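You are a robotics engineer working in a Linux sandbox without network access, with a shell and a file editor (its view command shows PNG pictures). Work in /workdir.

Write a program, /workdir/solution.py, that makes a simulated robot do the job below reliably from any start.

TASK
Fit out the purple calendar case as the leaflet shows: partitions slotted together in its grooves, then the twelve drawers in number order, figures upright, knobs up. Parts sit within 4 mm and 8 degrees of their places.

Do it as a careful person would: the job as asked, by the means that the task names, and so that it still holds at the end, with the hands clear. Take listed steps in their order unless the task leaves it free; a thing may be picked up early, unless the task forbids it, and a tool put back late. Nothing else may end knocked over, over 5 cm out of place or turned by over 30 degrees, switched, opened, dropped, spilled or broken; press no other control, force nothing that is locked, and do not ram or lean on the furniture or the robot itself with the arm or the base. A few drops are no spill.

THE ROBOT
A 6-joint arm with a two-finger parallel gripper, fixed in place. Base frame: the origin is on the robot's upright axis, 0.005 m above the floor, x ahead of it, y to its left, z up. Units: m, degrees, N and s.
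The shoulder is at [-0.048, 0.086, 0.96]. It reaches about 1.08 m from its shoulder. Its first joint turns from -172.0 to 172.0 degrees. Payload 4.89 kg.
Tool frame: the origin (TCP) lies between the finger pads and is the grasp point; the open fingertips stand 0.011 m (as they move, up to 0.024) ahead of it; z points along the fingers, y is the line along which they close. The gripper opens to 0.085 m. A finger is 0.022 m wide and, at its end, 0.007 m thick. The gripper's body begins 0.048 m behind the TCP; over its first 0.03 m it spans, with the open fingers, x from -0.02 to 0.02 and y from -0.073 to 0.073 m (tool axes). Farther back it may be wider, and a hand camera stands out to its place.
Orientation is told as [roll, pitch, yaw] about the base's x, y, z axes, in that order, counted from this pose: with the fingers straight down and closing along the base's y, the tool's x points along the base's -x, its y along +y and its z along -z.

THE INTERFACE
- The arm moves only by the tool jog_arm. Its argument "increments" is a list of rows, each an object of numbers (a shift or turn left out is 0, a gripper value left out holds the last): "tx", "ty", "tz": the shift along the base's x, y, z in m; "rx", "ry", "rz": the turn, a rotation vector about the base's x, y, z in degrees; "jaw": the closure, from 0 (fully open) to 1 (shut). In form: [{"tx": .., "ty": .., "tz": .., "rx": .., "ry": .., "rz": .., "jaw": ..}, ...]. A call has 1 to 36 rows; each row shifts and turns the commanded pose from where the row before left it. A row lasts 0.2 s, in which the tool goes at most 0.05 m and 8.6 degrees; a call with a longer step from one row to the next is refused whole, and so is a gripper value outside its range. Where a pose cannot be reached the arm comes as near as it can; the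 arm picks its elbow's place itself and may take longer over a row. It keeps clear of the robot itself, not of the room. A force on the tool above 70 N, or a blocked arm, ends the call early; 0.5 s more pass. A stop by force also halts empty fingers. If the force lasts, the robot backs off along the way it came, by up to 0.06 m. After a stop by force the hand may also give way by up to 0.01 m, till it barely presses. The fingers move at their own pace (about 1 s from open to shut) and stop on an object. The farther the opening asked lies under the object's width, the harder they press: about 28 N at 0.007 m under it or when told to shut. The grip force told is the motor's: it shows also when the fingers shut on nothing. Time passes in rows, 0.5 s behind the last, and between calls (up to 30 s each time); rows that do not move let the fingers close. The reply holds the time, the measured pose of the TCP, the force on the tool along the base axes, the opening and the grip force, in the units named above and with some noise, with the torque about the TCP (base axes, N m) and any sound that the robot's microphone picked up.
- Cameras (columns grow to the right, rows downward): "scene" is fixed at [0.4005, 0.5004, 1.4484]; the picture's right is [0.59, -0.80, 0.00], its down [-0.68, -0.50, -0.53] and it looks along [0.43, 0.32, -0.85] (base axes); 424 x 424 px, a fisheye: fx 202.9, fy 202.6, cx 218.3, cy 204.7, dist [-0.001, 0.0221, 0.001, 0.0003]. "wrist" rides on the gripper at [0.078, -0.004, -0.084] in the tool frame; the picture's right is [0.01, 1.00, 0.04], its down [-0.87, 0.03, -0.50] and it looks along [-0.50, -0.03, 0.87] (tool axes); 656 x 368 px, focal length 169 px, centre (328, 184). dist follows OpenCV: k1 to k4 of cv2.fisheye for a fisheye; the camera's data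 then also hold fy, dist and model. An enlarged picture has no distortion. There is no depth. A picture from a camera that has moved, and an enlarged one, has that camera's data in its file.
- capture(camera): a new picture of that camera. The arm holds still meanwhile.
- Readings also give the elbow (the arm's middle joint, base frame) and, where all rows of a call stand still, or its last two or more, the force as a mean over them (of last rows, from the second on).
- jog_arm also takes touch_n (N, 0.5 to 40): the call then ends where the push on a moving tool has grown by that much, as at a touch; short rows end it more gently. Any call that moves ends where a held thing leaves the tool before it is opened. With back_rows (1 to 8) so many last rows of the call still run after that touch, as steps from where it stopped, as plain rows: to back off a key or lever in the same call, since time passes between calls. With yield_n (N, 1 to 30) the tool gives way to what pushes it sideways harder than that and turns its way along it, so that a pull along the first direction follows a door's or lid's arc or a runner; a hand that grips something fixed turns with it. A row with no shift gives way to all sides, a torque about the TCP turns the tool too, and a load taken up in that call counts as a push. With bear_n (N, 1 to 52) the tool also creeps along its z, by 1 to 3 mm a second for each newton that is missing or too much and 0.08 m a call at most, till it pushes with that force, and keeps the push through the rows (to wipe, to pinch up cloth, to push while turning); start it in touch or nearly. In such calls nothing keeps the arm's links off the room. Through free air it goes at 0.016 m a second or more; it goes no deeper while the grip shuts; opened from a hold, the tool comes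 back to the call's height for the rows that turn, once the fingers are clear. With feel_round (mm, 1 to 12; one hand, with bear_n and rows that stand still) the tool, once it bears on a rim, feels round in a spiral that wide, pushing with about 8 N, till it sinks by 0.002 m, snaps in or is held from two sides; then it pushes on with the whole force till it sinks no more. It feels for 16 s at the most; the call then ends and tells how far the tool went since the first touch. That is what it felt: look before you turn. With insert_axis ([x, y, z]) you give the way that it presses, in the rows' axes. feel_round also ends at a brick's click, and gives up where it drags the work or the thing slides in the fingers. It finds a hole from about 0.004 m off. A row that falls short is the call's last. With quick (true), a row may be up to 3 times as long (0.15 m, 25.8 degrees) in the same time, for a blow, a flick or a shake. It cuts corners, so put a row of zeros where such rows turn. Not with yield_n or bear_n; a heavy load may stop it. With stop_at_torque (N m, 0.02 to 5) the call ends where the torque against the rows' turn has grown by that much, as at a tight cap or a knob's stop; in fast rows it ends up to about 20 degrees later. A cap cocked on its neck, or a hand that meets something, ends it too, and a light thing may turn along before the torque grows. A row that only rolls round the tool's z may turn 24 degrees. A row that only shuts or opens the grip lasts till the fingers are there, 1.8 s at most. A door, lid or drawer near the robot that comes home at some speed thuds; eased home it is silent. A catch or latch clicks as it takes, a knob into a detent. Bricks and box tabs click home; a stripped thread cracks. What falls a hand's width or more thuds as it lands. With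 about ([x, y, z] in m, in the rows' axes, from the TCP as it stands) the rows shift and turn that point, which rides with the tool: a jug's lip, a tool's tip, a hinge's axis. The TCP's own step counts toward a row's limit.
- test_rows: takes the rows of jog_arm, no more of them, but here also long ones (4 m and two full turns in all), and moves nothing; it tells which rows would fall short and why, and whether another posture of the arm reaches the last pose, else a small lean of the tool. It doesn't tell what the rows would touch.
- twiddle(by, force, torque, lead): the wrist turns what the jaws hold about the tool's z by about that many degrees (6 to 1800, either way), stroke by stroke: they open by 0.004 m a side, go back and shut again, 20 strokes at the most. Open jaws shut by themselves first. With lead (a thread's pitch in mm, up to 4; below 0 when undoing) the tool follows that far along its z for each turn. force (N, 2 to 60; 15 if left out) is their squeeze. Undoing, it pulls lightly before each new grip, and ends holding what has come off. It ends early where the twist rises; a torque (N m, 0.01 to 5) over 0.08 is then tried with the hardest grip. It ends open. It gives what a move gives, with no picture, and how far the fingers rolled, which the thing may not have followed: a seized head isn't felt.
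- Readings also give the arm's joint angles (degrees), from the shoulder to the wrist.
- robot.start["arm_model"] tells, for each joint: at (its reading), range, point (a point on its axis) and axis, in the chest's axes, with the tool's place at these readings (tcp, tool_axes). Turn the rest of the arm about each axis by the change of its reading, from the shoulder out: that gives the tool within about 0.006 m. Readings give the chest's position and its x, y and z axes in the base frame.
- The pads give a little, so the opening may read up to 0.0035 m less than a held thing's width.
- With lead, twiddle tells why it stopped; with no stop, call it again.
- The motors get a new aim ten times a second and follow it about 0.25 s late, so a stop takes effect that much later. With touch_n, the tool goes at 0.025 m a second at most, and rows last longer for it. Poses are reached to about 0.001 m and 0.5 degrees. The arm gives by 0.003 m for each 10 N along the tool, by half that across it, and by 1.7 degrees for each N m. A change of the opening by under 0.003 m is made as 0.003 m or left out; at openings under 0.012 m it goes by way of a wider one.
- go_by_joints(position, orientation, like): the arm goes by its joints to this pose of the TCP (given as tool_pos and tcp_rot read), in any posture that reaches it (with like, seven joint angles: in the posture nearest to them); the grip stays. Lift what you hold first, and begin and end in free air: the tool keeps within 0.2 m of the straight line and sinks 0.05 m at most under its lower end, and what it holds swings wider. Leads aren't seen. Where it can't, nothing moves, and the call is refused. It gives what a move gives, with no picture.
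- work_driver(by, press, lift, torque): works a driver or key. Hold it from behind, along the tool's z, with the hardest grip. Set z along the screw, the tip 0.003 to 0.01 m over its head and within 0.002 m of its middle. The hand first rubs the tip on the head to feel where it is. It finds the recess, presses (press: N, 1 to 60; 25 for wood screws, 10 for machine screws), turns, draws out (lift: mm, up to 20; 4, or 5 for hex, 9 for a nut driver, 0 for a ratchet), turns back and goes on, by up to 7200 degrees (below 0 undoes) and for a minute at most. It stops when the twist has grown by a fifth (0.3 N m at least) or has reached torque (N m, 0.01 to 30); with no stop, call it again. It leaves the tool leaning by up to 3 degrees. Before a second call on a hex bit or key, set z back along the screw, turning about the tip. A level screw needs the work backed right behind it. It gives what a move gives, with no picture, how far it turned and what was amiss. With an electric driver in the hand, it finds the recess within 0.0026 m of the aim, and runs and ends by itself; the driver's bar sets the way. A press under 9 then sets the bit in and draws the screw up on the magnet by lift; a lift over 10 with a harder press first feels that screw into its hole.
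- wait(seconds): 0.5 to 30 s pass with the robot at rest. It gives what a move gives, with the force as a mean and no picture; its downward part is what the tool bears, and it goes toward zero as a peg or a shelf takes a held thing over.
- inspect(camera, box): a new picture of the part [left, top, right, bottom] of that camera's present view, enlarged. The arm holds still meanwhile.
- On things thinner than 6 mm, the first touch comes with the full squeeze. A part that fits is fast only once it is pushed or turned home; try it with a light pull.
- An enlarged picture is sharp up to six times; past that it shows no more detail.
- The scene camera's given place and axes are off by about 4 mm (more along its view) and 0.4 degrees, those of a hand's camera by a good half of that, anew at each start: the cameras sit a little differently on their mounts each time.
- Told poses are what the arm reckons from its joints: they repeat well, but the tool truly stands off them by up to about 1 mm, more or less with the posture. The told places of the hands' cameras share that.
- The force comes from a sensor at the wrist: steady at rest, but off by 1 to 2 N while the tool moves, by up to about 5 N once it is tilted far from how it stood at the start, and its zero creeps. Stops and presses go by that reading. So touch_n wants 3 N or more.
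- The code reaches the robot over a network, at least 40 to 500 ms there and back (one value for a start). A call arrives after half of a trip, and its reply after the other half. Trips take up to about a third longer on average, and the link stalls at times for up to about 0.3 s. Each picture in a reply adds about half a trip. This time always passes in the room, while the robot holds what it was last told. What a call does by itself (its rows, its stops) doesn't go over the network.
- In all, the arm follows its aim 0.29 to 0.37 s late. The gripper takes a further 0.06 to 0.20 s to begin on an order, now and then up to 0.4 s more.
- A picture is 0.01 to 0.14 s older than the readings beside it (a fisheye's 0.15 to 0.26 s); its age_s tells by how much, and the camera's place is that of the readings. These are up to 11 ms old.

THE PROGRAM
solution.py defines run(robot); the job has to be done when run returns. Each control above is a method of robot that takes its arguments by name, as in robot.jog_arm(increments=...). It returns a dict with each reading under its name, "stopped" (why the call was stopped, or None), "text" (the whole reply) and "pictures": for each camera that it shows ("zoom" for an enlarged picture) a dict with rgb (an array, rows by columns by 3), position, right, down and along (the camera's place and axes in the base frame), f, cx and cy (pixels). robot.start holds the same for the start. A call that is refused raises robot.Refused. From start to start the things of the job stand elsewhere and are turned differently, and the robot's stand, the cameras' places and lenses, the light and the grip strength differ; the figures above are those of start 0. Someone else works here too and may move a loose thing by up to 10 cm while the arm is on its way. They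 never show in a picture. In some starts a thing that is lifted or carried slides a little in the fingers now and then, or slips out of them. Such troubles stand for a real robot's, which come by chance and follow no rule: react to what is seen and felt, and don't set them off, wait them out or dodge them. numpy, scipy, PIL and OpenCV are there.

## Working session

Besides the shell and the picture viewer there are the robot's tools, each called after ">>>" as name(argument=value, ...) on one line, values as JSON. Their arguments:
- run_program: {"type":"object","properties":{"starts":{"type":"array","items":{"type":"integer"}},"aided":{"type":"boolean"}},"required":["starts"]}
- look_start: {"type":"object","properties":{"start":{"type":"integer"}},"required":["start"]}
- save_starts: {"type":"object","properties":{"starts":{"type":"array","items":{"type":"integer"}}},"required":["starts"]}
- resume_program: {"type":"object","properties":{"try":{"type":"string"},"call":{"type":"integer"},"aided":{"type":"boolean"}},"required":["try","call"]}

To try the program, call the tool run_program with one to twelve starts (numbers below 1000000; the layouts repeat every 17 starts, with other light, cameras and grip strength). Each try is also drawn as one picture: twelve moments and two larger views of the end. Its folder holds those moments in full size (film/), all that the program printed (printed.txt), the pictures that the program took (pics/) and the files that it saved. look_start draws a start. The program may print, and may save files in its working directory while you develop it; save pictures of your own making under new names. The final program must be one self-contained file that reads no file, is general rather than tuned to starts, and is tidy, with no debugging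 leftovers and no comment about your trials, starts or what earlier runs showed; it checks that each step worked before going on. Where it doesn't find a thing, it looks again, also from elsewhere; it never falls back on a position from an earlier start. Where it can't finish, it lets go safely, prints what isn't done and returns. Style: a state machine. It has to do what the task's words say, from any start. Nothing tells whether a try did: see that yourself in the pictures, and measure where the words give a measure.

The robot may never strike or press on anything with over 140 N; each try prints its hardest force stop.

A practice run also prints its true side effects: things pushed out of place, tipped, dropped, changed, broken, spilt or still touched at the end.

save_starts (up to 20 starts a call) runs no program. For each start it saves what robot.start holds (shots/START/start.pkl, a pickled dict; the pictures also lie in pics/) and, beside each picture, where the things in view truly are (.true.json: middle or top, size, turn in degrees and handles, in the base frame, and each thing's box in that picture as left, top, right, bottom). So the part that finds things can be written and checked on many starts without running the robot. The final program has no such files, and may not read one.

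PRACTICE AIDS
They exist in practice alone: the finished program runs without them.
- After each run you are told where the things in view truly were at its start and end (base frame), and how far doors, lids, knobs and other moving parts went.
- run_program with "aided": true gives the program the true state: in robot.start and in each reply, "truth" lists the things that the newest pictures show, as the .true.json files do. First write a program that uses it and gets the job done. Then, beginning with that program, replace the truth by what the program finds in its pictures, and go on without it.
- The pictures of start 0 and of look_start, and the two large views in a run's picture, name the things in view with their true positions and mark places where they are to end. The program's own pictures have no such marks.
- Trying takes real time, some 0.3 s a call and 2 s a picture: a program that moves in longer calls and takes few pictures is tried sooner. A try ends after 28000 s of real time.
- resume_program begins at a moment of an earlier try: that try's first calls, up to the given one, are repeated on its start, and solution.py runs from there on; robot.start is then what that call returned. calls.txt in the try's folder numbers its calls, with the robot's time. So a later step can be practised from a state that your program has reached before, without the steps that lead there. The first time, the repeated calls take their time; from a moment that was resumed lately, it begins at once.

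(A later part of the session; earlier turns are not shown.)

```bash
cd /workdir && ls && ls src dev runs && wc -l src/*
```

```text
build.py
dev
mont.py
pics
runs
shots
show.py
solution.py
src
start0
dev:
__pycache__
base.py
cal15.pkl
cal2.pkl
cal6.pkl
data.py
drops.py
ed.py
exp1.py
exp2.py
exp3.py
exp4.py
faces.pkl
meas.py
meas2.py
odd.py
res0.pkl
res1.pkl
sol.py
spy.py
t_drawers.py
t_lost.py
t_parts.py
t_plan.py
trace.py

runs:
002_start0
003_start2
005_start2
006_start2
007_start15
007_start2
007_start6
008_start2
009_start1
009_start10
009_start12
009_start16
009_start3
009_start4
009_start5
009_start7
010_start102
010_start105
010_start107
010_start108
010_start109
010_start110
010_start112
010_start113
010_start115
010_start118
011_start102
011_start107
011_start112
011_start113
012_start105
012_start112
012_start113
013_start200
013_start201
013_start202
013_start203
013_start204
013_start205
013_start206
013_start207
013_start208
013_start209
014_start210
014_start211
014_start212
014_start213
014_start214
014_start216
014_start217
014_start218
014_start219
014_start223

src:
10_head.py
20_arm.py
30_eye.py
40_fit.py
50_find.py
55_lost.py
60_parts.py
70_table.py
80_job.py
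  164 src/10_head.py
  106 src/20_arm.py
  140 src/30_eye.py
  160 src/40_fit.py
  174 src/50_find.py
   48 src/55_lost.py
  232 src/60_parts.py
  203 src/70_table.py
  358 src/80_job.py
 1585 total
```

```bash
cd /workdir && cat src/10_head.py src/20_arm.py
```

```text
"""Fits out the calendar case: two long partitions, three short ones, then drawers 1 to 12."""
from collections import Counter, namedtuple
from enum import Enum
from functools import cache
from itertools import combinations, permutations, product

import cv2
import numpy as np
from scipy.spatial.transform import Rotation

# The kit's proportions, in units of a fiftieth of the cell pitch. The unit's length is measured.
UNITS = np.arange(0.88, 1.19, 0.025) / 1000
PITCH = 50.0
CASE_HALF = np.array([105.3, 80.3])
CASE_WALL = 3.75
CASE_LINER = 3.05
CASE_HEIGHT = 47.0
LABEL_AT = 24.5
DEPTH = 42.7
BOARD = 3.0
LONG, SHORT = 201.8, 151.7
DRAWER = 44.75
KNOB_AT, KNOB_RADIUS, KNOB_HEIGHT = 12.0, 6.0, 14.2
FIGURE_AT, DIGIT_PITCH = -7.4, 13.6
STAND_BASE = 5.8
STAND_RAIL = (49.0, -106.0, 0.0), (64.0, 106.0, 21.0)

# The digits 0 to 9 as pen strokes; each point is a column and a row, in hexadecimal.
STROKES = ("4f 7e 8a 85 71 40 11 05 0a 1e 4f", "1c 4f 5f 50 10 80", "0c 2f 6f 8d 8a 13 00 80",
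           "0c 2f 6f 8d 8a 68 38 68 86 82 60 20 03", "60 6f 05 04 94", "7f 1f 18 3a 6a 87 83 60 20 03",
           "7d 6f 3f 1d 09 05 11 30 60 83 87 69 39 06", "0f 8f 59 33 30",
           "38 0a 0d 2f 6f 8d 8a 58 38 06 02 20 60 82 86 58", "12 20 50 72 86 8a 7e 5f 2f 0c 08 26 56 89")

# The hand, in metres.
FULL_GAP = 0.085
TIP = 0.024
DOWN = np.diag([-1.0, 1.0, -1.0])
UP = np.array([0.0, 0.0, 1.0])
AWKWARD = 28


# ---------------------------------------------------------------- frames

def frame(position=(0, 0, 0), axes=None):
    T = np.eye(4)
    T[:3, 3] = position
    if axes is not None:
        T[:3, :3] = axes
    return T


def turn(axes, degrees):
    return Rotation.from_euler(axes, degrees, degrees=True).as_matrix()


def spin(vector):
    """Rotation matrix of a rotation vector in degrees."""
    return cv2.Rodrigues(np.radians(np.asarray(vector, float)))[0]


def spin_of(axes):
    return Rotation.from_matrix(axes).as_rotvec(degrees=True)


def swing(a, b):
    """The shortest rotation vector that turns direction a into direction b."""
    pivot = np.cross(a, b)
    return unit_vector(pivot) * np.degrees(np.arctan2(np.linalg.norm(pivot), a @ b))


def nudge(x):
    return frame(x[:3], spin(x[3:6]))


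def enlarged(share):
    return np.diag([1 + share] * 3 + [1])


def inverse(T):
    return np.linalg.inv(T)


def apply(T, points):
    return np.asarray(points, float) @ T[:3, :3].T + T[:3, 3]


def raised(T, height):
    return frame(UP * height) @ T


def at_height(T, z):
    return raised(T, z - T[2, 3])


def heading(T):
    return np.degrees(np.arctan2(T[1, 0], T[0, 0]))


def lean(T):
    """Angle between a frame's z and the vertical."""
    return np.degrees(np.arccos(np.clip(T[2, 2], -1, 1)))


def flat(x, y, z, yaw):
    return frame((x, y, z), turn("z", yaw))


def wrap(degrees, period=360.0):
    return (degrees + period / 2) % period - period / 2


def unit_vector(v):
    return v / (np.linalg.norm(v, axis=-1, keepdims=True) + 1e-12)


def distance(A, B):
    return np.linalg.norm(A[:3, 3] - B[:3, 3])


def angle(A, B):
    return np.linalg.norm(spin_of(A[:3, :3] @ B[:3, :3].T))


def either_way(limit, step):
    count = int(round(limit / step))
    return np.arange(-count, count + 1) * step


def hand_axes(yaw, tilt=(0.0, 0.0)):
    """The tool's axes: fingers down, tilted by a level rotation vector, then turned by yaw."""
    return turn("z", yaw) @ spin([tilt[0], tilt[1], 0]) @ DOWN


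def yaw_and_tilt(axes):
    tilt = swing(-UP, axes[:, 2])
    yaw = heading(spin(-tilt) @ axes @ DOWN)
    return yaw, (tilt @ turn("z", yaw))[:2]


def box_corners(low, high):
    return np.array(list(product(*zip(low, high))), float)


def box_skin(half):
    """Points on the faces of a box that hangs below the origin, and the faces' normals there."""
    points, normals = [], []
    for normal in np.vstack([np.eye(3), -np.eye(3)]):
        face = list(product(*([n * h] if n else either_way(max(h - 0.006, 0), 0.006) for n, h in zip(normal, half))))
        points, normals = points + face, normals + [normal] * len(face)
    return np.array(points) - UP * half, np.array(normals)


def beyond_box(points, pose, corners):
    """How far the points lie outside a box, along each of its axes."""
    return np.abs(apply(inverse(pose), points) - corners.mean(0)) - np.ptp(corners, axis=0) / 2


def box_distance(points, pose, corners):
    """How near the points come to a box; below zero inside it."""
    return beyond_box(points, pose, corners).max(1).min(initial=1.0)


class Trouble(Exception):
    """A step didn't work out."""
# ---------------------------------------------------------------- the arm

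# The length that the arm has to spare, whether it is folded too tightly, its first and last joints'
# angles, and the height of the forearm's end.
Posture = namedtuple("Posture", "spare cramped first last forearm")


class Arm:
    """Moves the tool to poses, and knows which poses can be reached."""

    def __init__(self, robot):
        self.robot = robot
        self.reading = robot.start
        self.aim = self.pose
        model = robot.start["arm_model"]
        point, across = np.array(model["point"]), np.array(model["axis"][1])

        def in_plane(v):
            return np.linalg.norm(v - across * (v @ across))

        self.pivot = point[0] + robot.start["chest position"]
        self.span = in_plane(point[3] - point[1]) + in_plane(point[4] - point[3])
        self.side_step = (point[5] - point[0]) @ across
        self.wrist_link = abs((point[6] - point[5]) @ model["axis"][5])
        self.hand_link = abs((model["tcp"] - point[5]) @ model["axis"][6])

    @property
    def pose(self):
        return frame(self.reading["tool_pos"], turn("xyz", self.reading["tcp_rot"]) @ DOWN)

    @property
    def gap(self):
        return self.reading["finger_gap"]

    def inward(self, point):
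        return unit_vector((self.pivot - point) * (1, 1, 0))

    def posture(self, T):
        wrist = T[:3, 3] - self.hand_link * T[:3, 2] - self.pivot
        radius = max(np.hypot(wrist[0], wrist[1]), 0.2)
        first = np.arctan2(wrist[1], wrist[0]) - np.arcsin(self.side_step / radius)
        across = np.array([-np.sin(first), np.cos(first), 0])
        link = np.cross(across, T[:3, 2])
        forearm = wrist + self.wrist_link * unit_vector(link) - self.side_step * across
        last = np.arctan2(np.cross(link, T[:3, 0]) @ T[:3, 2], link @ T[:3, 0])
        cramped = radius < 0.3 or np.linalg.norm(forearm) < 0.22 or np.linalg.norm(link) < 0.35
        return Posture(self.span - np.linalg.norm(forearm), cramped, np.degrees(first), np.degrees(last),
                       forearm[2] + self.pivot[2])

    def reaches(self, *poses, spare=0.006):
        return all(p.spare >= spare and not p.cramped and abs(p.last) < 166 for p in map(self.posture, poses))

    def way(self, start, goal, step=0.04):
        """Poses from start to goal, eased at both ends, kept in reach, turning as the last joint allows."""
        ends = []
        for T in (start, goal):
            yaw, tilt = yaw_and_tilt(T[:3, :3])
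            posture = self.posture(T)
            ends.append(np.r_[T[:3, 3], posture.first - posture.last + wrap(yaw - posture.first + posture.last), tilt])
        change = ends[1] - ends[0]
        steps = max(np.linalg.norm(change[:3]) / step, (abs(change[3]) + np.linalg.norm(change[4:])) / 8.0)
        pace = np.ones(1) if steps < 0.4 else np.r_[0.35, 0.7, np.ones(max(0, int(steps - 1.1))), 0.7, 0.35]
        values = ends[0] + np.outer(np.cumsum(pace) / pace.sum(), change)
        poses = [frame(v[:3], hand_axes(v[3], v[4:])) for v in values]
        return [frame(self.inward(T[:3, 3]) * max(0.0, 0.003 - self.posture(T).spare)) @ T for T in poses]

    def jog(self, rows, **options):
        self.reading = self.robot.jog_arm(increments=rows, **options)
        return self.reading["stopped"]

    def follow(self, goals, step, **options):
        """Goes through the goals in turn. Returns why it stopped short, or None."""
        poses, rows = [self.aim], []
        for goal in goals:
            poses += self.way(poses[-1], goal, step)
        for a, b in zip(poses, poses[1:] + poses[-1:]):
            pieces = 1 + int(distance(a, b) / 0.048)
            values = np.r_[b[:3, 3] - a[:3, 3], spin_of(b[:3, :3] @ a[:3, :3].T)] / pieces
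            rows += [dict(zip(("tx", "ty", "tz", "rx", "ry", "rz"), values.tolist()))] * pieces
        for first in range(0, len(rows), 36):
            stopped = self.jog(rows[first:first + 36], **options)
            if stopped:
                self.aim = self.pose
                return stopped
        self.aim = poses[-1]
        return None

    def move(self, *goals, step=0.04):
        stopped = self.follow(goals, step)
        if stopped:
            raise Trouble(stopped)

    def probe(self, goal, force=4, step=0.005):
        """Moves slowly toward the goal. Returns whether something stopped it."""
        return bool(self.follow([goal], step, touch_n=force))

    def settle(self, goal):
        """Takes up the joints' play at the goal, till the pose that is read agrees with it."""
        for _ in range(4):
            error = goal[:3, 3] - self.pose[:3, 3]
            if np.linalg.norm(error[:2]) < 0.0004 and abs(error[2]) < 0.001:
                break
            self.move(frame(0.7 * error) @ self.aim)

    def set_gap(self, gap):
        self.jog([{"jaw": float(np.clip(1 - gap / FULL_GAP, 0, 1))}])
```

```bash
cd /workdir && cat src/80_job.py
```

```text
# ---------------------------------------------------------------- the state machine

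State = Enum("State", "FIND_CASE MEASURE_CASE SURVEY CHOOSE SEARCH APPROACH TAKE DRAW CARRY INSERT "
                      "RELEASE CHECK INSPECT RECOVER GIVE_UP WITHDRAW END")

# Where the camera is pointed to look over the work top: so far ahead, and so far left of a line.
SURVEY = [(0.62, 0), (0.62, -0.24), (0.88, -0.24), (0.62, -0.48), (0.88, -0.48), (0.88, 0), (0.85, 0.28), (0.6, 0.28)]


class Job:
    """Each state is a method that returns the next one, or raises Trouble."""

    def __init__(self, robot):
        self.robot = robot
        self.arm = Arm(robot)
        self.eye = Eye(robot, self.arm)
        self.setbacks = Counter()
        self.failed = None      # the state in which the last trouble came
        self.sighting = None    # roughly where the case is
        self.table = None
        self.part = None        # the part being worked on
        self.plan = None
        self.hold = None        # its pose in the tool frame, while it is held
        self.motion = None      # how the stand is to be drawn by it
        self.drawn = np.eye(4)  # how the stand has been drawn so far

    def run(self):
        state = State.FIND_CASE
        while state is not State.END:
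            try:
                state = getattr(self, state.name.lower())()
            except (Trouble, self.robot.Refused) as trouble:
                print(f"{state.name}: {trouble}")
                state = self.after_trouble(state)
        left = [part.name for part in self.table.parts if not part.done] if self.table else ["the whole job"]
        print("Not done: " + ", ".join(left) if left else "The case is fitted out.")

    def after_trouble(self, state):
        if state in (State.GIVE_UP, State.WITHDRAW):
            return State(state.value + 1)
        if state is not State.RECOVER:
            self.failed = state
        self.setbacks[self.part] += 1
        return State.RECOVER if self.setbacks[self.part] <= 8 else State.GIVE_UP

    # ------------------------------------------------------------ moving and looking

    def travel(self, goal):
        """Goes up, across and down, so that the hand and what it holds pass over the case and the parts."""
        start, z = self.arm.aim, goal[2, 3]
        if self.table:
            points = hand_points(round(self.arm.gap, 2))
            if self.hold is not None:
                points = np.vstack([points, apply(self.hold, self.part.corners)])
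            z = self.table.overhead - min((points @ T[2, :3]).min() for T in [start] + self.arm.way(start, goal))
        self.arm.move(*(at_height(T, max(z, T[2, 3])) for T in (start, goal)), goal)

    def look_at(self, point, radius, offset, yaw=0.0):
        """The elbow stands out to the right, so the camera goes no farther that way than parts were seen."""
        place = point + offset
        place[1] = max(place[1], self.table.rightmost if self.table else 0.0)
        self.travel(self.eye.facing(point, place, yaw))
        return self.eye.look(point + radius * np.array([turn("z", a)[0] for a in range(0, 360, 30)]))

    def look_round(self, line, z):
        """Pictures of the whole work top, from other places after each setback."""
        again = self.setbacks[self.part]
        aside = turn("z", 130 * again)[:, 0] * 0.07 * min(again, 1)
        for x, y in SURVEY:
            point = np.array([x, line + y, z]) + aside
            yield self.look_at(point, 0.2, ((0.55 - point[0]) / 3, 0, 0.34))

    def look_at_partitions(self, pose):
        centre = np.r_[pose[:2, 3], self.table.z + 0.03]
        across = turn("z", heading(pose))[:, 1]
        across *= np.sign(across @ self.arm.inward(centre))
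        views = [self.look_at(centre, 0.19, across * aside + UP * height)
                 for aside, height in ((-0.06, 0.3), (0.05, 0.3), (0.16, 0.26))]
        return self.table.note_partitions(views, centre)

    def follow_case(self):
        """Brings the case's pose up to date from where the hand is. Returns whether it was still there."""
        table, view = self.table, self.eye.look(self.table.rim)
        if self.hold is not None:
            view.hide(apply(view.tool @ self.hold, self.part.corners))
        fit = fit_pose([view], scaled(case_outline(), table.unit), table.case,
                       [0.005, 0.005, 0.0005, 0.01, 0.01, 3], [0.004, 0.002, 0.001])
        if fit.quality > 0.7:
            table.case = flat(*fit.pose[:2, 3], table.case[2, 3], heading(fit.pose))
        return fit.quality > 0.7

    def find_case_again(self):
        table = self.table
        for offset in ((-0.03, 0, 0.36), (-0.1, 0.08, 0.34), (-0.1, -0.08, 0.34)):
            fit, _ = sight_case(self.look_at(table.case[:3, 3], 0.25, offset), table.case[:3, 3], 0.28, [table.unit])
            if fit.quality > 0.6:
                yaw = heading(table.case) + wrap(heading(fit.pose) - heading(table.case), 180)
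                table.case = flat(*fit.pose[:3, 3], yaw)
                return
        raise Trouble("the case isn't where it was")

    def holding(self):
        return abs(self.arm.gap - self.plan.grip.width) < min(0.004, 0.6 * self.plan.grip.width)

    def make_sure_of_hold(self):
        if not self.holding():
            raise Trouble(f"{self.part.name} isn't between the fingers")

    def let_go(self):
        self.part.pose, self.hold = self.arm.pose @ self.hold, None
        self.arm.set_gap(self.plan.grip.gap - 0.004)
        self.arm.move(raised(self.arm.aim, 0.055), step=0.02)

    def press(self, point, force):
        """Presses on a point of the case with shut fingers. Returns how far above it they were stopped."""
        tool = tips_at(point, hand_axes(yaw_and_tilt(self.arm.aim[:3, :3])[0]))
        self.travel(raised(tool, DEPTH * self.table.unit + 0.012))
        if self.arm.gap > 0.002:
            self.arm.set_gap(0)
        if not self.arm.probe(raised(tool, 0.005), force):
            self.arm.probe(raised(tool, -0.007), force, step=0.002)
        return self.arm.pose[2, 3] - tool[2, 3]

    # ------------------------------------------------------------ states

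    def find_case(self):
        z = self.robot.start["chest position"][2] - 0.17
        for view in self.look_round(0.25, z):
            fit, _ = sight_case(view, view.middle(z), 0.38, UNITS)
            if fit.quality > 0.3:
                self.sighting = fit.pose[:3, 3]
                return State.MEASURE_CASE
        raise Trouble("the case isn't in view")

    def measure_case(self):
        """Finds the case's height and size from two sides, then its front, then all of it more closely."""
        views = [self.look_at(self.sighting, 0.17, (-0.02, aside, 0.3)) for aside in (-0.05, 0.05)]
        (left, unit), (right, _) = (sight_case(view, self.sighting, 0.2, UNITS) for view in views)
        if min(left.quality, right.quality) < 0.6:
            raise Trouble("the case's rim isn't clear")
        first, baseline = views[0].pose[:3, 3], views[1].pose[:3, 3] - views[0].pose[:3, 3]
        stretch = baseline @ baseline / ((baseline + left.pose[:3, 3] - right.pose[:3, 3]) @ baseline)
        case, unit = flat(*(first + (left.pose[:3, 3] - first) * stretch), heading(left.pose)), unit * stretch

        fronts = sorted((case, case @ flat(0, 0, 0, 180)), key=lambda T: T[:3, 1] @ self.arm.inward(T[:3, 3]))
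        for front, back in (fronts, fronts[::-1]):
            out = -front[:3, 1]
            yaw = np.clip(wrap(heading(front) + 90), -80, 80)
            views.append(self.look_at(case[:3, 3] + 0.04 * out, 0.14, 0.17 * out + 0.24 * UP, yaw))
            labelled = has_label(views[-1], front, unit)
            if labelled is not None:
                break
        else:
            raise Trouble("the case's label isn't in view")

        views += [self.look_at(case[:3, 3], 0.13, turn("z", yaw) @ (-back_off, 0, height), yaw)
                  for yaw, back_off, height in ((80, 0.07, 0.2), (0, 0.1, 0.19), (0, 0.0, 0.18), (-80, 0.07, 0.2))]
        fit, unit, correction = measure_case(views, front if labelled else back, unit)
        if fit.quality < 0.85:
            raise Trouble("the pictures of the case don't agree")
        self.eye.correction = correction
        self.table = Table(self.arm, fit.pose, unit)
        return State.SURVEY

    def survey(self):
        table, views, sightings = self.table, [], []
        for view in self.look_round(*table.case[1:3, 3]):
            views.append(view)
            sightings += table.upright_drawers(view)
            table.note_drawers(sightings)
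        poses = [pose for pose, _ in table.loose_partitions(views, table.case[:3, 3], 0.7)]
        for _ in range(2):
            if poses and any(part.pose is None for part in table.partitions):
                group = [pose[:3, 3] for pose in poses if distance(pose, poses[0]) < 0.22]
                poses = [part.pose for part in self.look_at_partitions(frame(np.mean(group, axis=0), poses[0][:3, :3]))]
        missing = [part.name for part in table.parts if part.pose is None]
        if missing and self.setbacks[self.part] < 3:
            raise Trouble("not found: " + ", ".join(missing))
        return State.CHOOSE

    def choose(self):
        """The next part of the leaflet; the stand is drawn nearer if need be, and put back by its last partition."""
        table = self.table
        self.part, self.motion = next((part for part in table.parts if not part.done), None), None
        if self.part is None:
            return State.INSPECT
        if self.part.pose is None:
            return State.SEARCH
        if table.in_stand() == [self.part] and not np.allclose(self.drawn, np.eye(4)):
            self.motion = inverse(self.drawn)
        elif self.part in table.in_stand() and table.plan(self.part, self.part.pose, table.seats(self.part))[1] > AWKWARD:
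            self.part, self.motion = table.plan_draw(self.part)
        return State.APPROACH

    def search(self):
        table, part = self.table, self.part
        if part.pose is None:
            return State.SURVEY
        if isinstance(part, Partition):
            if part in self.look_at_partitions(part.pose):
                return State.CHOOSE
        else:
            centre = np.r_[part.middle[:2], table.case[2, 3]]
            for offset in ((-0.03, 0, 0.28), (-0.1, 0.08, 0.26)):
                if part in table.note_drawers(table.upright_drawers(self.look_at(centre, 0.17, offset))):
                    return State.CHOOSE
        part.pose = None
        raise Trouble(f"{part.name} isn't near where it was")

    def approach(self):
        """Brings the open fingers over the part, and looks whether it still stands there."""
        table, part = self.table, self.part
        for _ in range(3):
            if self.motion is None:
                self.plan, _ = table.plan(part, part.pose, table.seats(part))
            else:
                self.plan, _ = table.plan(part, part.pose, [self.motion @ part.pose], table.in_stand())
            if self.plan is None:
                raise Trouble(f"the hand can't get at {part.name}")
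            self.travel(part.pose @ self.plan.grip.tool @ frame((0, 0, -part.standoff)))
            self.arm.set_gap(self.plan.grip.gap)
            fit = part.refit(self.eye.look(apply(part.pose, part.corners)), part.pose, held=False)
            if fit.quality < 0.7:
                raise Trouble(f"{part.name} isn't where it was")
            shift, part.pose = distance(fit.pose, part.pose), fit.pose
            if shift < 0.005 and self.arm.reaches(part.pose @ self.plan.grip.tool, spare=0.003):
                return State.TAKE
        raise Trouble(f"{part.name} doesn't keep its place")

    def take(self):
        arm, tool = self.arm, self.part.pose @ self.plan.grip.tool
        ready = tool @ frame((0, 0, -0.025))
        arm.move(ready)
        arm.settle(ready)
        if arm.probe(arm.aim @ frame((0, 0, 0.025)), force=5) and distance(arm.pose, tool) > 0.004:
            arm.move(ready, step=0.01)
            raise Trouble(f"the fingers met something at {self.part.name}")
        arm.set_gap(0)
        self.hold = self.part.gripped(inverse(arm.pose) @ self.part.pose)
        self.make_sure_of_hold()
        return State.CARRY if self.motion is None else State.DRAW

    def draw(self):
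        others, before = [part for part in self.table.in_stand() if part is not self.part], self.arm.pose
        stopped = self.arm.probe(self.motion @ self.arm.aim, force=10, step=0.004)
        motion = self.arm.pose @ inverse(before) if stopped else self.motion
        self.drawn = motion @ self.drawn
        for part in others:
            part.pose = motion @ part.pose
        self.let_go()
        self.look_at_partitions(self.part.pose)
        if stopped:
            raise Trouble("the stand met something")
        return State.CHOOSE

    def carry(self):
        """Brings the part over its seat, till the case and the part in the hand are seen to be in line."""
        arm, table, part = self.arm, self.table, self.part
        seat = min(part.seats, key=lambda seat: angle(table.case @ seat, self.plan.target))
        arm.move(raised(arm.aim, 0.02), step=0.012)
        for _ in range(5):
            above = at_height(table.case @ seat, table.overhead + DEPTH * table.unit)
            self.travel(above @ inverse(self.hold))
            self.make_sure_of_hold()
            if not self.follow_case():
                self.find_case_again()
                continue
            view = self.eye.look(apply(arm.pose @ self.hold, part.corners))
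            fit = part.refit(view, view.tool @ self.hold, held=True)
            if fit.quality > 0.6:
                self.hold = inverse(view.tool) @ fit.pose
            self.plan = Plan(self.plan.grip, table.case @ seat)
            if distance(arm.pose @ self.hold, at_height(self.plan.target, above[2, 3])) < 0.004:
                return State.INSERT
        raise Trouble(f"{part.name} doesn't come in line with its seat")

    def insert(self):
        arm, depth, again = self.arm, DEPTH * self.table.unit, self.setbacks[self.part, State.INSERT]
        aside = frame(turn("z", 110 * again)[:, 0] * 0.0012 * (again > 1))
        home = self.plan.target @ aside @ inverse(self.hold)
        mouth = raised(home, depth + 0.004)
        arm.move(at_height(home, arm.aim[2, 3]))
        if not arm.probe(mouth):
            arm.settle(mouth)
            arm.probe(raised(arm.aim, -depth - 0.005))
        if arm.pose[2, 3] - home[2, 3] > depth - 0.008:
            self.setbacks[self.part, State.INSERT] += 1
            raise Trouble(f"{self.part.name} caught on an edge")
        if arm.pose[2, 3] - home[2, 3] > 0.003:
            arm.probe(at_height(arm.aim, home[2, 3]), force=10, step=0.003)
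        return State.RELEASE

    def release(self):
        self.let_go()
        return State.CHECK

    def check(self):
        """A partition is pressed home and felt to be flush; a drawer is seen to sit in its cell."""
        table, part = self.table, self.part
        if not self.follow_case():
            self.find_case_again()
        seat = table.seats(part)[0]
        if isinstance(part, Partition):
            for force in (5, 15):
                proud = [self.press(apply(seat, (side * (part.length - PITCH) / 2 * table.unit, 0, 0)), force)
                         for side in (-1, 1)]
                if max(proud) < 0.001:
                    break
            part.pose = raised(seat, max(proud, key=abs))
        else:
            view, face = self.eye.look(apply(seat, part.corners)), part.outline[part.outline[:, 2] == 0]
            part.pose = fit_pose([view], face, seat, [0.002, 0.002, 0.002, 0.1, 0.1, 3], [0.001, 0.0005]).pose
            if read_figure(view, part.pose, table.unit)[1] < 0.6 and not has_knob(view, part.pose, table.unit):
                raise Trouble(f"{part.name} isn't seen in its cell")
        if distance(part.pose, seat) > 0.003 or angle(part.pose, seat) > 6:
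            raise Trouble(f"{part.name} doesn't sit home")
        part.done = True
        return State.CHOOSE

    def inspect(self):
        table = self.table
        views = [self.look_at(table.case[:3, 3], 0.14, (-0.01, aside, 0.26)) for aside in (-0.04, 0.04)]
        self.follow_case()
        seen = table.note_drawers([entry for view in views for entry in table.upright_drawers(view, table.case[2, 3])])
        for drawer in table.drawers:
            seat = table.seats(drawer)[0]
            drawer.done = drawer in seen and distance(drawer.pose, seat) < 0.004 and angle(drawer.pose, seat) < 8
        if not all(drawer.done for drawer in table.drawers):
            raise Trouble("not every drawer is seen in its cell")
        return State.WITHDRAW

    def recover(self):
        if self.hold is not None and self.holding() and self.motion is None:
            return State.CARRY
        if self.hold is not None:
            self.let_go()
        if self.table is None:
            return State.FIND_CASE
        if self.part is None:
            return State.SURVEY if self.failed is State.SURVEY else State.CHOOSE
        return State.SEARCH

    def give_up(self):
        if self.hold is not None and self.holding():
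            origin = self.part.pose @ inverse(self.hold)
            self.travel(raised(origin, 0.03))
            self.arm.probe(raised(origin, -0.002))
        return State.WITHDRAW

    def withdraw(self):
        if self.hold is not None:
            self.let_go()
        self.arm.move(raised(self.arm.aim, 0.1))
        return State.END


def run(robot):
    Job(robot).run()
```

```bash
cd /workdir && cat src/30_eye.py src/40_fit.py
```

```text
# ---------------------------------------------------------------- the hand camera

def camera_frame(picture):
    axes = np.column_stack([picture["right"], picture["down"], picture["along"]])
    return frame(picture["position"], Rotation.from_matrix(axes).as_matrix())


def tip_length(gap):
    """How far the fingertips stand ahead of the TCP; the fingers swing on links."""
    return TIP - 0.013 * (max(gap - 0.01, 0) / 0.075) ** 2


def hand_hulls(gap):
    """Convex pieces of the gripper, as corner points in the tool frame."""
    tip, inner = tip_length(gap), gap / 2 - 0.0008
    hulls = [box_corners((-0.03, -0.05, -0.075), (0.03, 0.05, -0.05))]
    pad = box_corners((-0.012, inner, tip - 0.04), (0.012, inner + 0.009, tip + 0.0008))
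    joint = box_corners((-0.019, inner, tip - 0.052), (0.019, inner + 0.026, tip - 0.039))
    back = box_corners((-0.009, inner, tip - 0.04), (0.009, inner + 0.016, tip - 0.008))
    knuckle = box_corners((-0.021, 0.0, -0.06), (0.021, 0.075, -0.045))
    for side in (1, -1):
        hulls += [piece * (1, side, 1) for piece in (pad, np.vstack([back, joint]), np.vstack([joint, knuckle]))]
    return hulls


@cache
def hand_points(gap):
    """Points all over the hand, with its camera and the wrist, in the tool frame."""
    ring = [(0.042 * np.cos(a), 0.042 * np.sin(a), z) for a in np.arange(8) * np.pi / 4 for z in (-0.075, -0.2)]
    hulls = hand_hulls(gap) + [np.array(ring), box_corners((0.04, -0.02, -0.115), (0.103, 0.014, -0.074)),
                               box_corners((-0.07, -0.016, -0.11), (-0.04, 0.016, -0.074))]
    points = [np.linspace(a, b, 5) for hull in hulls for a, b in combinations(hull, 2)]
    return np.unique(np.round(np.vstack(points), 4), axis=0)


class View:
    """One picture, with the camera's place and a mask of what the hand hides."""

    def __init__(self, eye, picture):
        self.eye = eye
        self.told = camera_frame(picture)
        self.f = picture["f"]
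        self.centre = np.array([picture["cx"], picture["cy"]]) - 0.5
        self.image = cv2.GaussianBlur(picture["rgb"].astype(np.float32), (0, 0), 0.7)
        self.open = np.ones(self.image.shape[:2], np.uint8)
        for hull in hand_hulls(eye.arm.gap):
            self.hide(apply(self.tool, hull))

    @property
    def pose(self):
        return self.told @ self.eye.correction

    @property
    def tool(self):
        return self.told @ inverse(self.eye.mount)

    def pixels(self, in_camera):
        return in_camera[..., :2] / np.maximum(in_camera[..., 2:], 0.005) * self.f + self.centre

    def rays(self, pixels):
        return unit_vector((pixels - self.centre) @ self.pose[:3, :2].T + self.f * self.pose[:3, 2])

    def seen_from(self, pose, points):
        """The directions to the camera from points of a thing at this pose, in its frame."""
        return unit_vector(apply(inverse(pose), self.pose[:3, 3]) - points)

    def project(self, points):
        return self.pixels(apply(inverse(self.pose), points))

    def hide(self, corners):
        cv2.fillConvexPoly(self.open, cv2.convexHull(np.round(self.project(corners)).astype(np.int32)), 0)

    def shows(self, pixels):
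        return sample(self.open, pixels, cv2.INTER_NEAREST) > 0

    def colours(self, points):
        """The colours at points of the room, and whether the picture shows each."""
        pixels = self.project(points)
        return sample(self.image, pixels), self.shows(pixels)

    def plan(self, plane, half, grain):
        """The picture laid flat on a frame's xy plane, with columns along its x and rows along its y."""
        x, y = np.meshgrid(either_way(half[0], grain), either_way(half[1], grain))
        return self.colours(apply(plane, np.dstack([x, y, np.zeros_like(x)])))

    def middle(self, z):
        """The point at this height that the middle of the picture shows."""
        ray = self.rays(np.array(self.open.shape[::-1]) / 2)
        return self.pose[:3, 3] + ray * (z - self.pose[2, 3]) / ray[2]


def sample(image, pixels, how=cv2.INTER_LINEAR):
    """The image's values at an array of (column, row) places; zero outside it."""
    count = pixels.size // 2
    grid = np.zeros((count // 1024 + 1, 1024, 2), np.float32)
    grid.reshape(-1, 2)[:count] = np.clip(pixels.reshape(-1, 2), -9, 9999)
    values = cv2.remap(image, grid, None, how)
    return values.reshape(-1, *image.shape[2:])[:count].reshape(pixels.shape[:-1] + image.shape[2:])


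class Eye:
    """The hand camera. Its told place on the hand is put right by `correction`."""

    def __init__(self, robot, arm):
        self.robot, self.arm = robot, arm
        picture = robot.start["pictures"]["wrist"]
        self.f = picture["f"]
        self.centre = np.array([picture["cx"], picture["cy"]])
        self.size = np.array(picture["rgb"].shape[1::-1], float)
        self.mount = inverse(arm.pose) @ camera_frame(picture)
        self.mounts = [self.mount]
        self.correction = np.eye(4)

    def look(self, points=None, margin=6):
        """A picture enlarged to hold these points of the room, or the whole view."""
        low, high = np.zeros(2), self.size
        if points is not None:
            seen = apply(inverse(self.arm.pose @ self.mount @ self.correction), points)
            pixels = seen[:, :2] / np.maximum(seen[:, 2:], 0.01) * self.f + self.centre
            low, high = np.clip([pixels.min(0) - margin, pixels.max(0) + margin], 0, self.size)
            half = self.size / 2 * np.clip(((high - low) / self.size).max(), 1 / 6, 1)
            middle = np.clip((low + high) / 2, half, self.size - half)
            low, high = middle - half, middle + half
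        box = np.round(np.r_[low, high]).astype(int).tolist()
        picture = self.robot.inspect(camera="wrist", box=box)["pictures"]["zoom"]
        self.mounts.append(inverse(self.arm.pose) @ camera_frame(picture))
        mean = np.median(self.mounts, axis=0)
        self.mount = frame(mean[:3, 3], Rotation.from_matrix(mean[:3, :3]).as_matrix())
        return View(self, picture)

    def facing(self, point, wanted, yaw):
        """The tool pose that looks at the point from the wanted place, or from as near to it as the arm gets."""
        ray = hand_axes(yaw) @ self.mount[:3, :3] @ unit_vector(np.array([0, -0.25, 1]))
        for retreat in np.r_[0:0.4:0.015, -0.015:-0.2:-0.015]:
            place = wanted + self.arm.inward(point) * retreat
            axes = spin(swing(ray, point - place)) @ hand_axes(yaw)
            pose = frame(place - axes @ self.mount[:3, 3], axes)
            if self.arm.reaches(pose, spare=0.012):
                return pose
        raise Trouble("there is no pose to look from")
# ---------------------------------------------------------------- fitting outlines to pictures
# An outline has a row for each point on an edge: its place, the edge's direction, the direction in
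# which the picture gets brighter (zero if unknown), and the normals of the two faces that meet there.

Fit = namedtuple("Fit", "pose quality")


def edge(a, b, count, faces=(UP, UP), brighter=(0, 0, 0)):
    a, b = np.asarray(a, float), np.asarray(b, float)
    places = a + np.outer((np.arange(count) + 0.5) / count, b - a)
    return np.hstack([places, np.tile(np.r_[unit_vector(b - a), brighter, faces[0], faces[1]], (count, 1))])


def box_outline(half, counts):
    """The twelve edges of a box that hangs below the origin."""
    rows, axes = [], np.eye(3)
    for i, a, b in product(range(3), (-1, 1), (-1, 1)):
        faces = axes[(i + 1) % 3] * a, axes[(i + 2) % 3] * b
        middle, along = (faces[0] + faces[1] - UP) * half, axes[i] * half * 0.92
        rows.append(edge(middle - along, middle + along, counts[i], faces))
    return np.vstack(rows)


def case_outline():
    """The rim: where the dark wall meets the light liner, and the mouths of the grooves."""
    rows = []
    for axis, side in product((0, 1), (-1, 1)):
        out, along, cells = np.eye(3)[axis] * side, np.eye(3)[1 - axis], 3 + axis
        wall = out * (CASE_HALF[axis] - CASE_WALL)
        for k in range(cells):
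            middle = wall + along * (k - (cells - 1) / 2) * PITCH
            rows.append(edge(middle - 19 * along, middle + 19 * along, 10, brighter=-out))
            for end in (-1, 1):
                if 0 <= k + end < cells:
                    mouth = middle + along * end * (PITCH / 2 - 3.8)
                    rows.append(edge(mouth, mouth - out * CASE_LINER, 1, brighter=-along * end))
    return np.vstack(rows)


def drawer_outline():
    return box_outline(np.array([DRAWER, DRAWER, DEPTH]) / 2, (14, 14, 10))


def slots_of(length):
    return PITCH * (np.array([-1.0, 0.0, 1.0]) if length == LONG else np.array([-0.5, 0.5]))


def partition_outline(length):
    """The board's edges without the slots' mouths and the cut lower corners."""
    rows = box_outline(np.array([length, BOARD, DEPTH]) / 2, (48, 3, 10))
    x, z = rows[:, 0], rows[:, 2]
    rows[z == 0, 6:9] = (UP - rows[:, 9:12] - rows[:, 12:15])[z == 0]
    slotted_side = z > -1 if length == LONG else z < 1 - DEPTH
    mouth = slotted_side & (np.abs(x[:, None] - slots_of(length)).min(1) < 6)
    return rows[~mouth & ~((np.abs(x) > length / 2 - 4) & (z < 6 - DEPTH))]


def scaled(outline, unit):
    return np.hstack([outline[:, :3] * unit, outline[:, 3:]])


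def traced(view, to_camera, outline):
    """An outline in the picture, for one transform to the camera or a stack of them.

    Returns its pixels, their normals, the sign of the step along these, and which points are in sight."""
    axes, origin = np.swapaxes(to_camera[..., :3, :3], -1, -2), to_camera[..., None, :3, 3]
    at, ahead, brighter = (view.pixels((outline[:, :3] + 1e-4 * d) @ axes + origin)
                           for d in (0, outline[:, 3:6], outline[:, 6:9]))
    normal = unit_vector(ahead - at)[..., ::-1] * (1, -1)
    sign = np.sign(np.round(((brighter - at) * normal).sum(-1), 9))
    sight = unit_vector(inverse(to_camera)[..., None, :3, 3] - outline[:, :3])
    facing = np.maximum((sight * outline[:, 9:12]).sum(-1), (sight * outline[:, 12:15]).sum(-1)) > 0.07
    return at, normal, sign, facing & view.shows(at + 2 * normal) & view.shows(at - 2 * normal)


def step_size(change, sign):
    return np.where(sign == 0, np.linalg.norm(change, axis=-1), np.maximum(change.sum(-1) * sign, 0) / 1.7)


def contrast(views, outline, poses, width=1.0):
    """For each of many poses, how sharply the pictures change across the outline (0 to 1)."""
    total, count = 0, 0.05 * len(outline)
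    for view in views:
        at, normal, sign, shown = traced(view, inverse(view.pose) @ poses, outline)
        one, other = (sample(view.image, at + side * width * normal) + 12 for side in (1, -1))
        step = step_size(np.log(one / other), sign)
        total, count = total + (shown * step / (step + 0.15)).sum(-1), count + shown.sum(-1)
    return total / count


def best_pose(views, outline, guess, width=1.0, **ranges):
    """The pose of best contrast among all that lie off the guess by the given shifts and turns."""
    axes = [ranges.get(name, [0.0]) for name in ("x", "y", "z", "rx", "ry", "rz")]
    x = np.stack(np.meshgrid(*axes), -1).reshape(-1, 6)
    steps = np.tile(np.eye(4), (len(x), 1, 1))
    steps[:, :3, 3], steps[:, :3, :3] = x[:, :3], Rotation.from_rotvec(x[:, 3:], degrees=True).as_matrix()
    scores = [contrast(views, outline, guess @ some, width) for some in np.array_split(steps, len(x) // 2000 + 1)]
    return guess @ steps[np.concatenate(scores).argmax()]


def find_edges(view, to_camera, outline, reach):
    """Looks across each edge for the step in colour.

    Returns the points in sight, the edges' normals in the picture, where along these the steps lie,
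    and whether there was a step at all."""
    at, normal, sign, shown = traced(view, to_camera, outline)
    points, at, normal, sign = outline[shown, :3], at[shown], normal[shown], sign[shown, None]
    along = normal[:, ::-1] * (1, -1)
    radius = np.clip(reach * view.f / np.maximum(apply(to_camera, points)[:, 2:], 0.05), 2, 60)
    widest = np.ceil(radius.max(initial=2)) + 1
    offsets = np.arange(-widest, widest + 0.1, 0.5)
    across = at[:, None] + normal[:, None] * offsets[:, None]
    profile = np.mean([sample(view.image, across + along[:, None] * k) for k in (-2, -1, 0, 1, 2)], axis=0)
    step = step_size(profile[:, 2:] - profile[:, :-2], sign)
    offsets, before, here, after = offsets[2:-2], step[:, :-2], step[:, 1:-1], step[:, 2:]
    usable = (here >= before) & (here > after) & (np.abs(offsets) <= radius) & view.shows(across[:, 2:-2])
    merit = usable * np.sqrt(here) * (1 - 0.5 * (offsets / radius) ** 2)
    best = np.arange(len(at)), merit.argmax(1)
    bend = np.minimum(before[best] - 2 * here[best] + after[best], -1e-6)
    found = (at * normal).sum(1) + offsets[best[1]] + np.clip(0.25 * (before[best] - after[best]) / bend, -0.5, 0.5)
    return points, normal, found, usable[best] & (here[best] > 2.5)


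def fit_outline(views, outline, place, spread, reaches):
    """Finds the values x for which place(x, i), the transform to camera i, lays the outline on its edges.

    The values are drawn toward zero according to their spread. Returns them and the share of the
    points in sight that lie on an edge."""
    spread = np.asarray(spread, float)
    x = np.zeros(len(spread))
    for reach in reaches:
        marks = [find_edges(view, place(x, i), outline, reach) for i, view in enumerate(views)]
        distinct = np.concatenate([mark[3] for mark in marks])
        if distinct.sum() < 12:
            return x, 0.0

        def misses(values):
            return np.concatenate([(view.pixels(apply(place(values, i), points)) * normal).sum(1) - found
                                   for i, (view, (points, normal, found, _)) in enumerate(zip(views, marks))])

        slopes = np.column_stack([(misses(x + d) - misses(x)) / 1e-4 for d in np.diag(spread) * 1e-4])
        for _ in range(6):
            miss = misses(x)
            noise = max(0.25, 1.5 * np.median(np.abs(miss[distinct])))
            weight = distinct / (1 + (miss / (2 * noise)) ** 2) ** 2 / (8 * noise ** 2)
            normal_matrix = slopes.T @ (slopes * weight[:, None]) + np.eye(len(x))
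            x = x - spread * np.linalg.solve(normal_matrix, slopes.T @ (weight * miss) + x / spread)
    return x, float(np.mean(distinct & (np.abs(misses(x)) < 1.2)))


def fit_pose(views, outline, guess, spread, reaches):
    """Refines a thing's pose. The spread is given along and about its own axes."""
    cameras = [inverse(view.pose) for view in views]

    def place(x, i):
        shift = x[3 + 3 * i:6 + 3 * i] if i else np.zeros(3)
        return cameras[i] @ frame(shift) @ guess @ nudge(x)

    x, quality = fit_outline(views, outline, place, np.r_[spread, [0.0003] * 3 * (len(views) - 1)], reaches)
    return Fit(guess @ nudge(x), quality)
```

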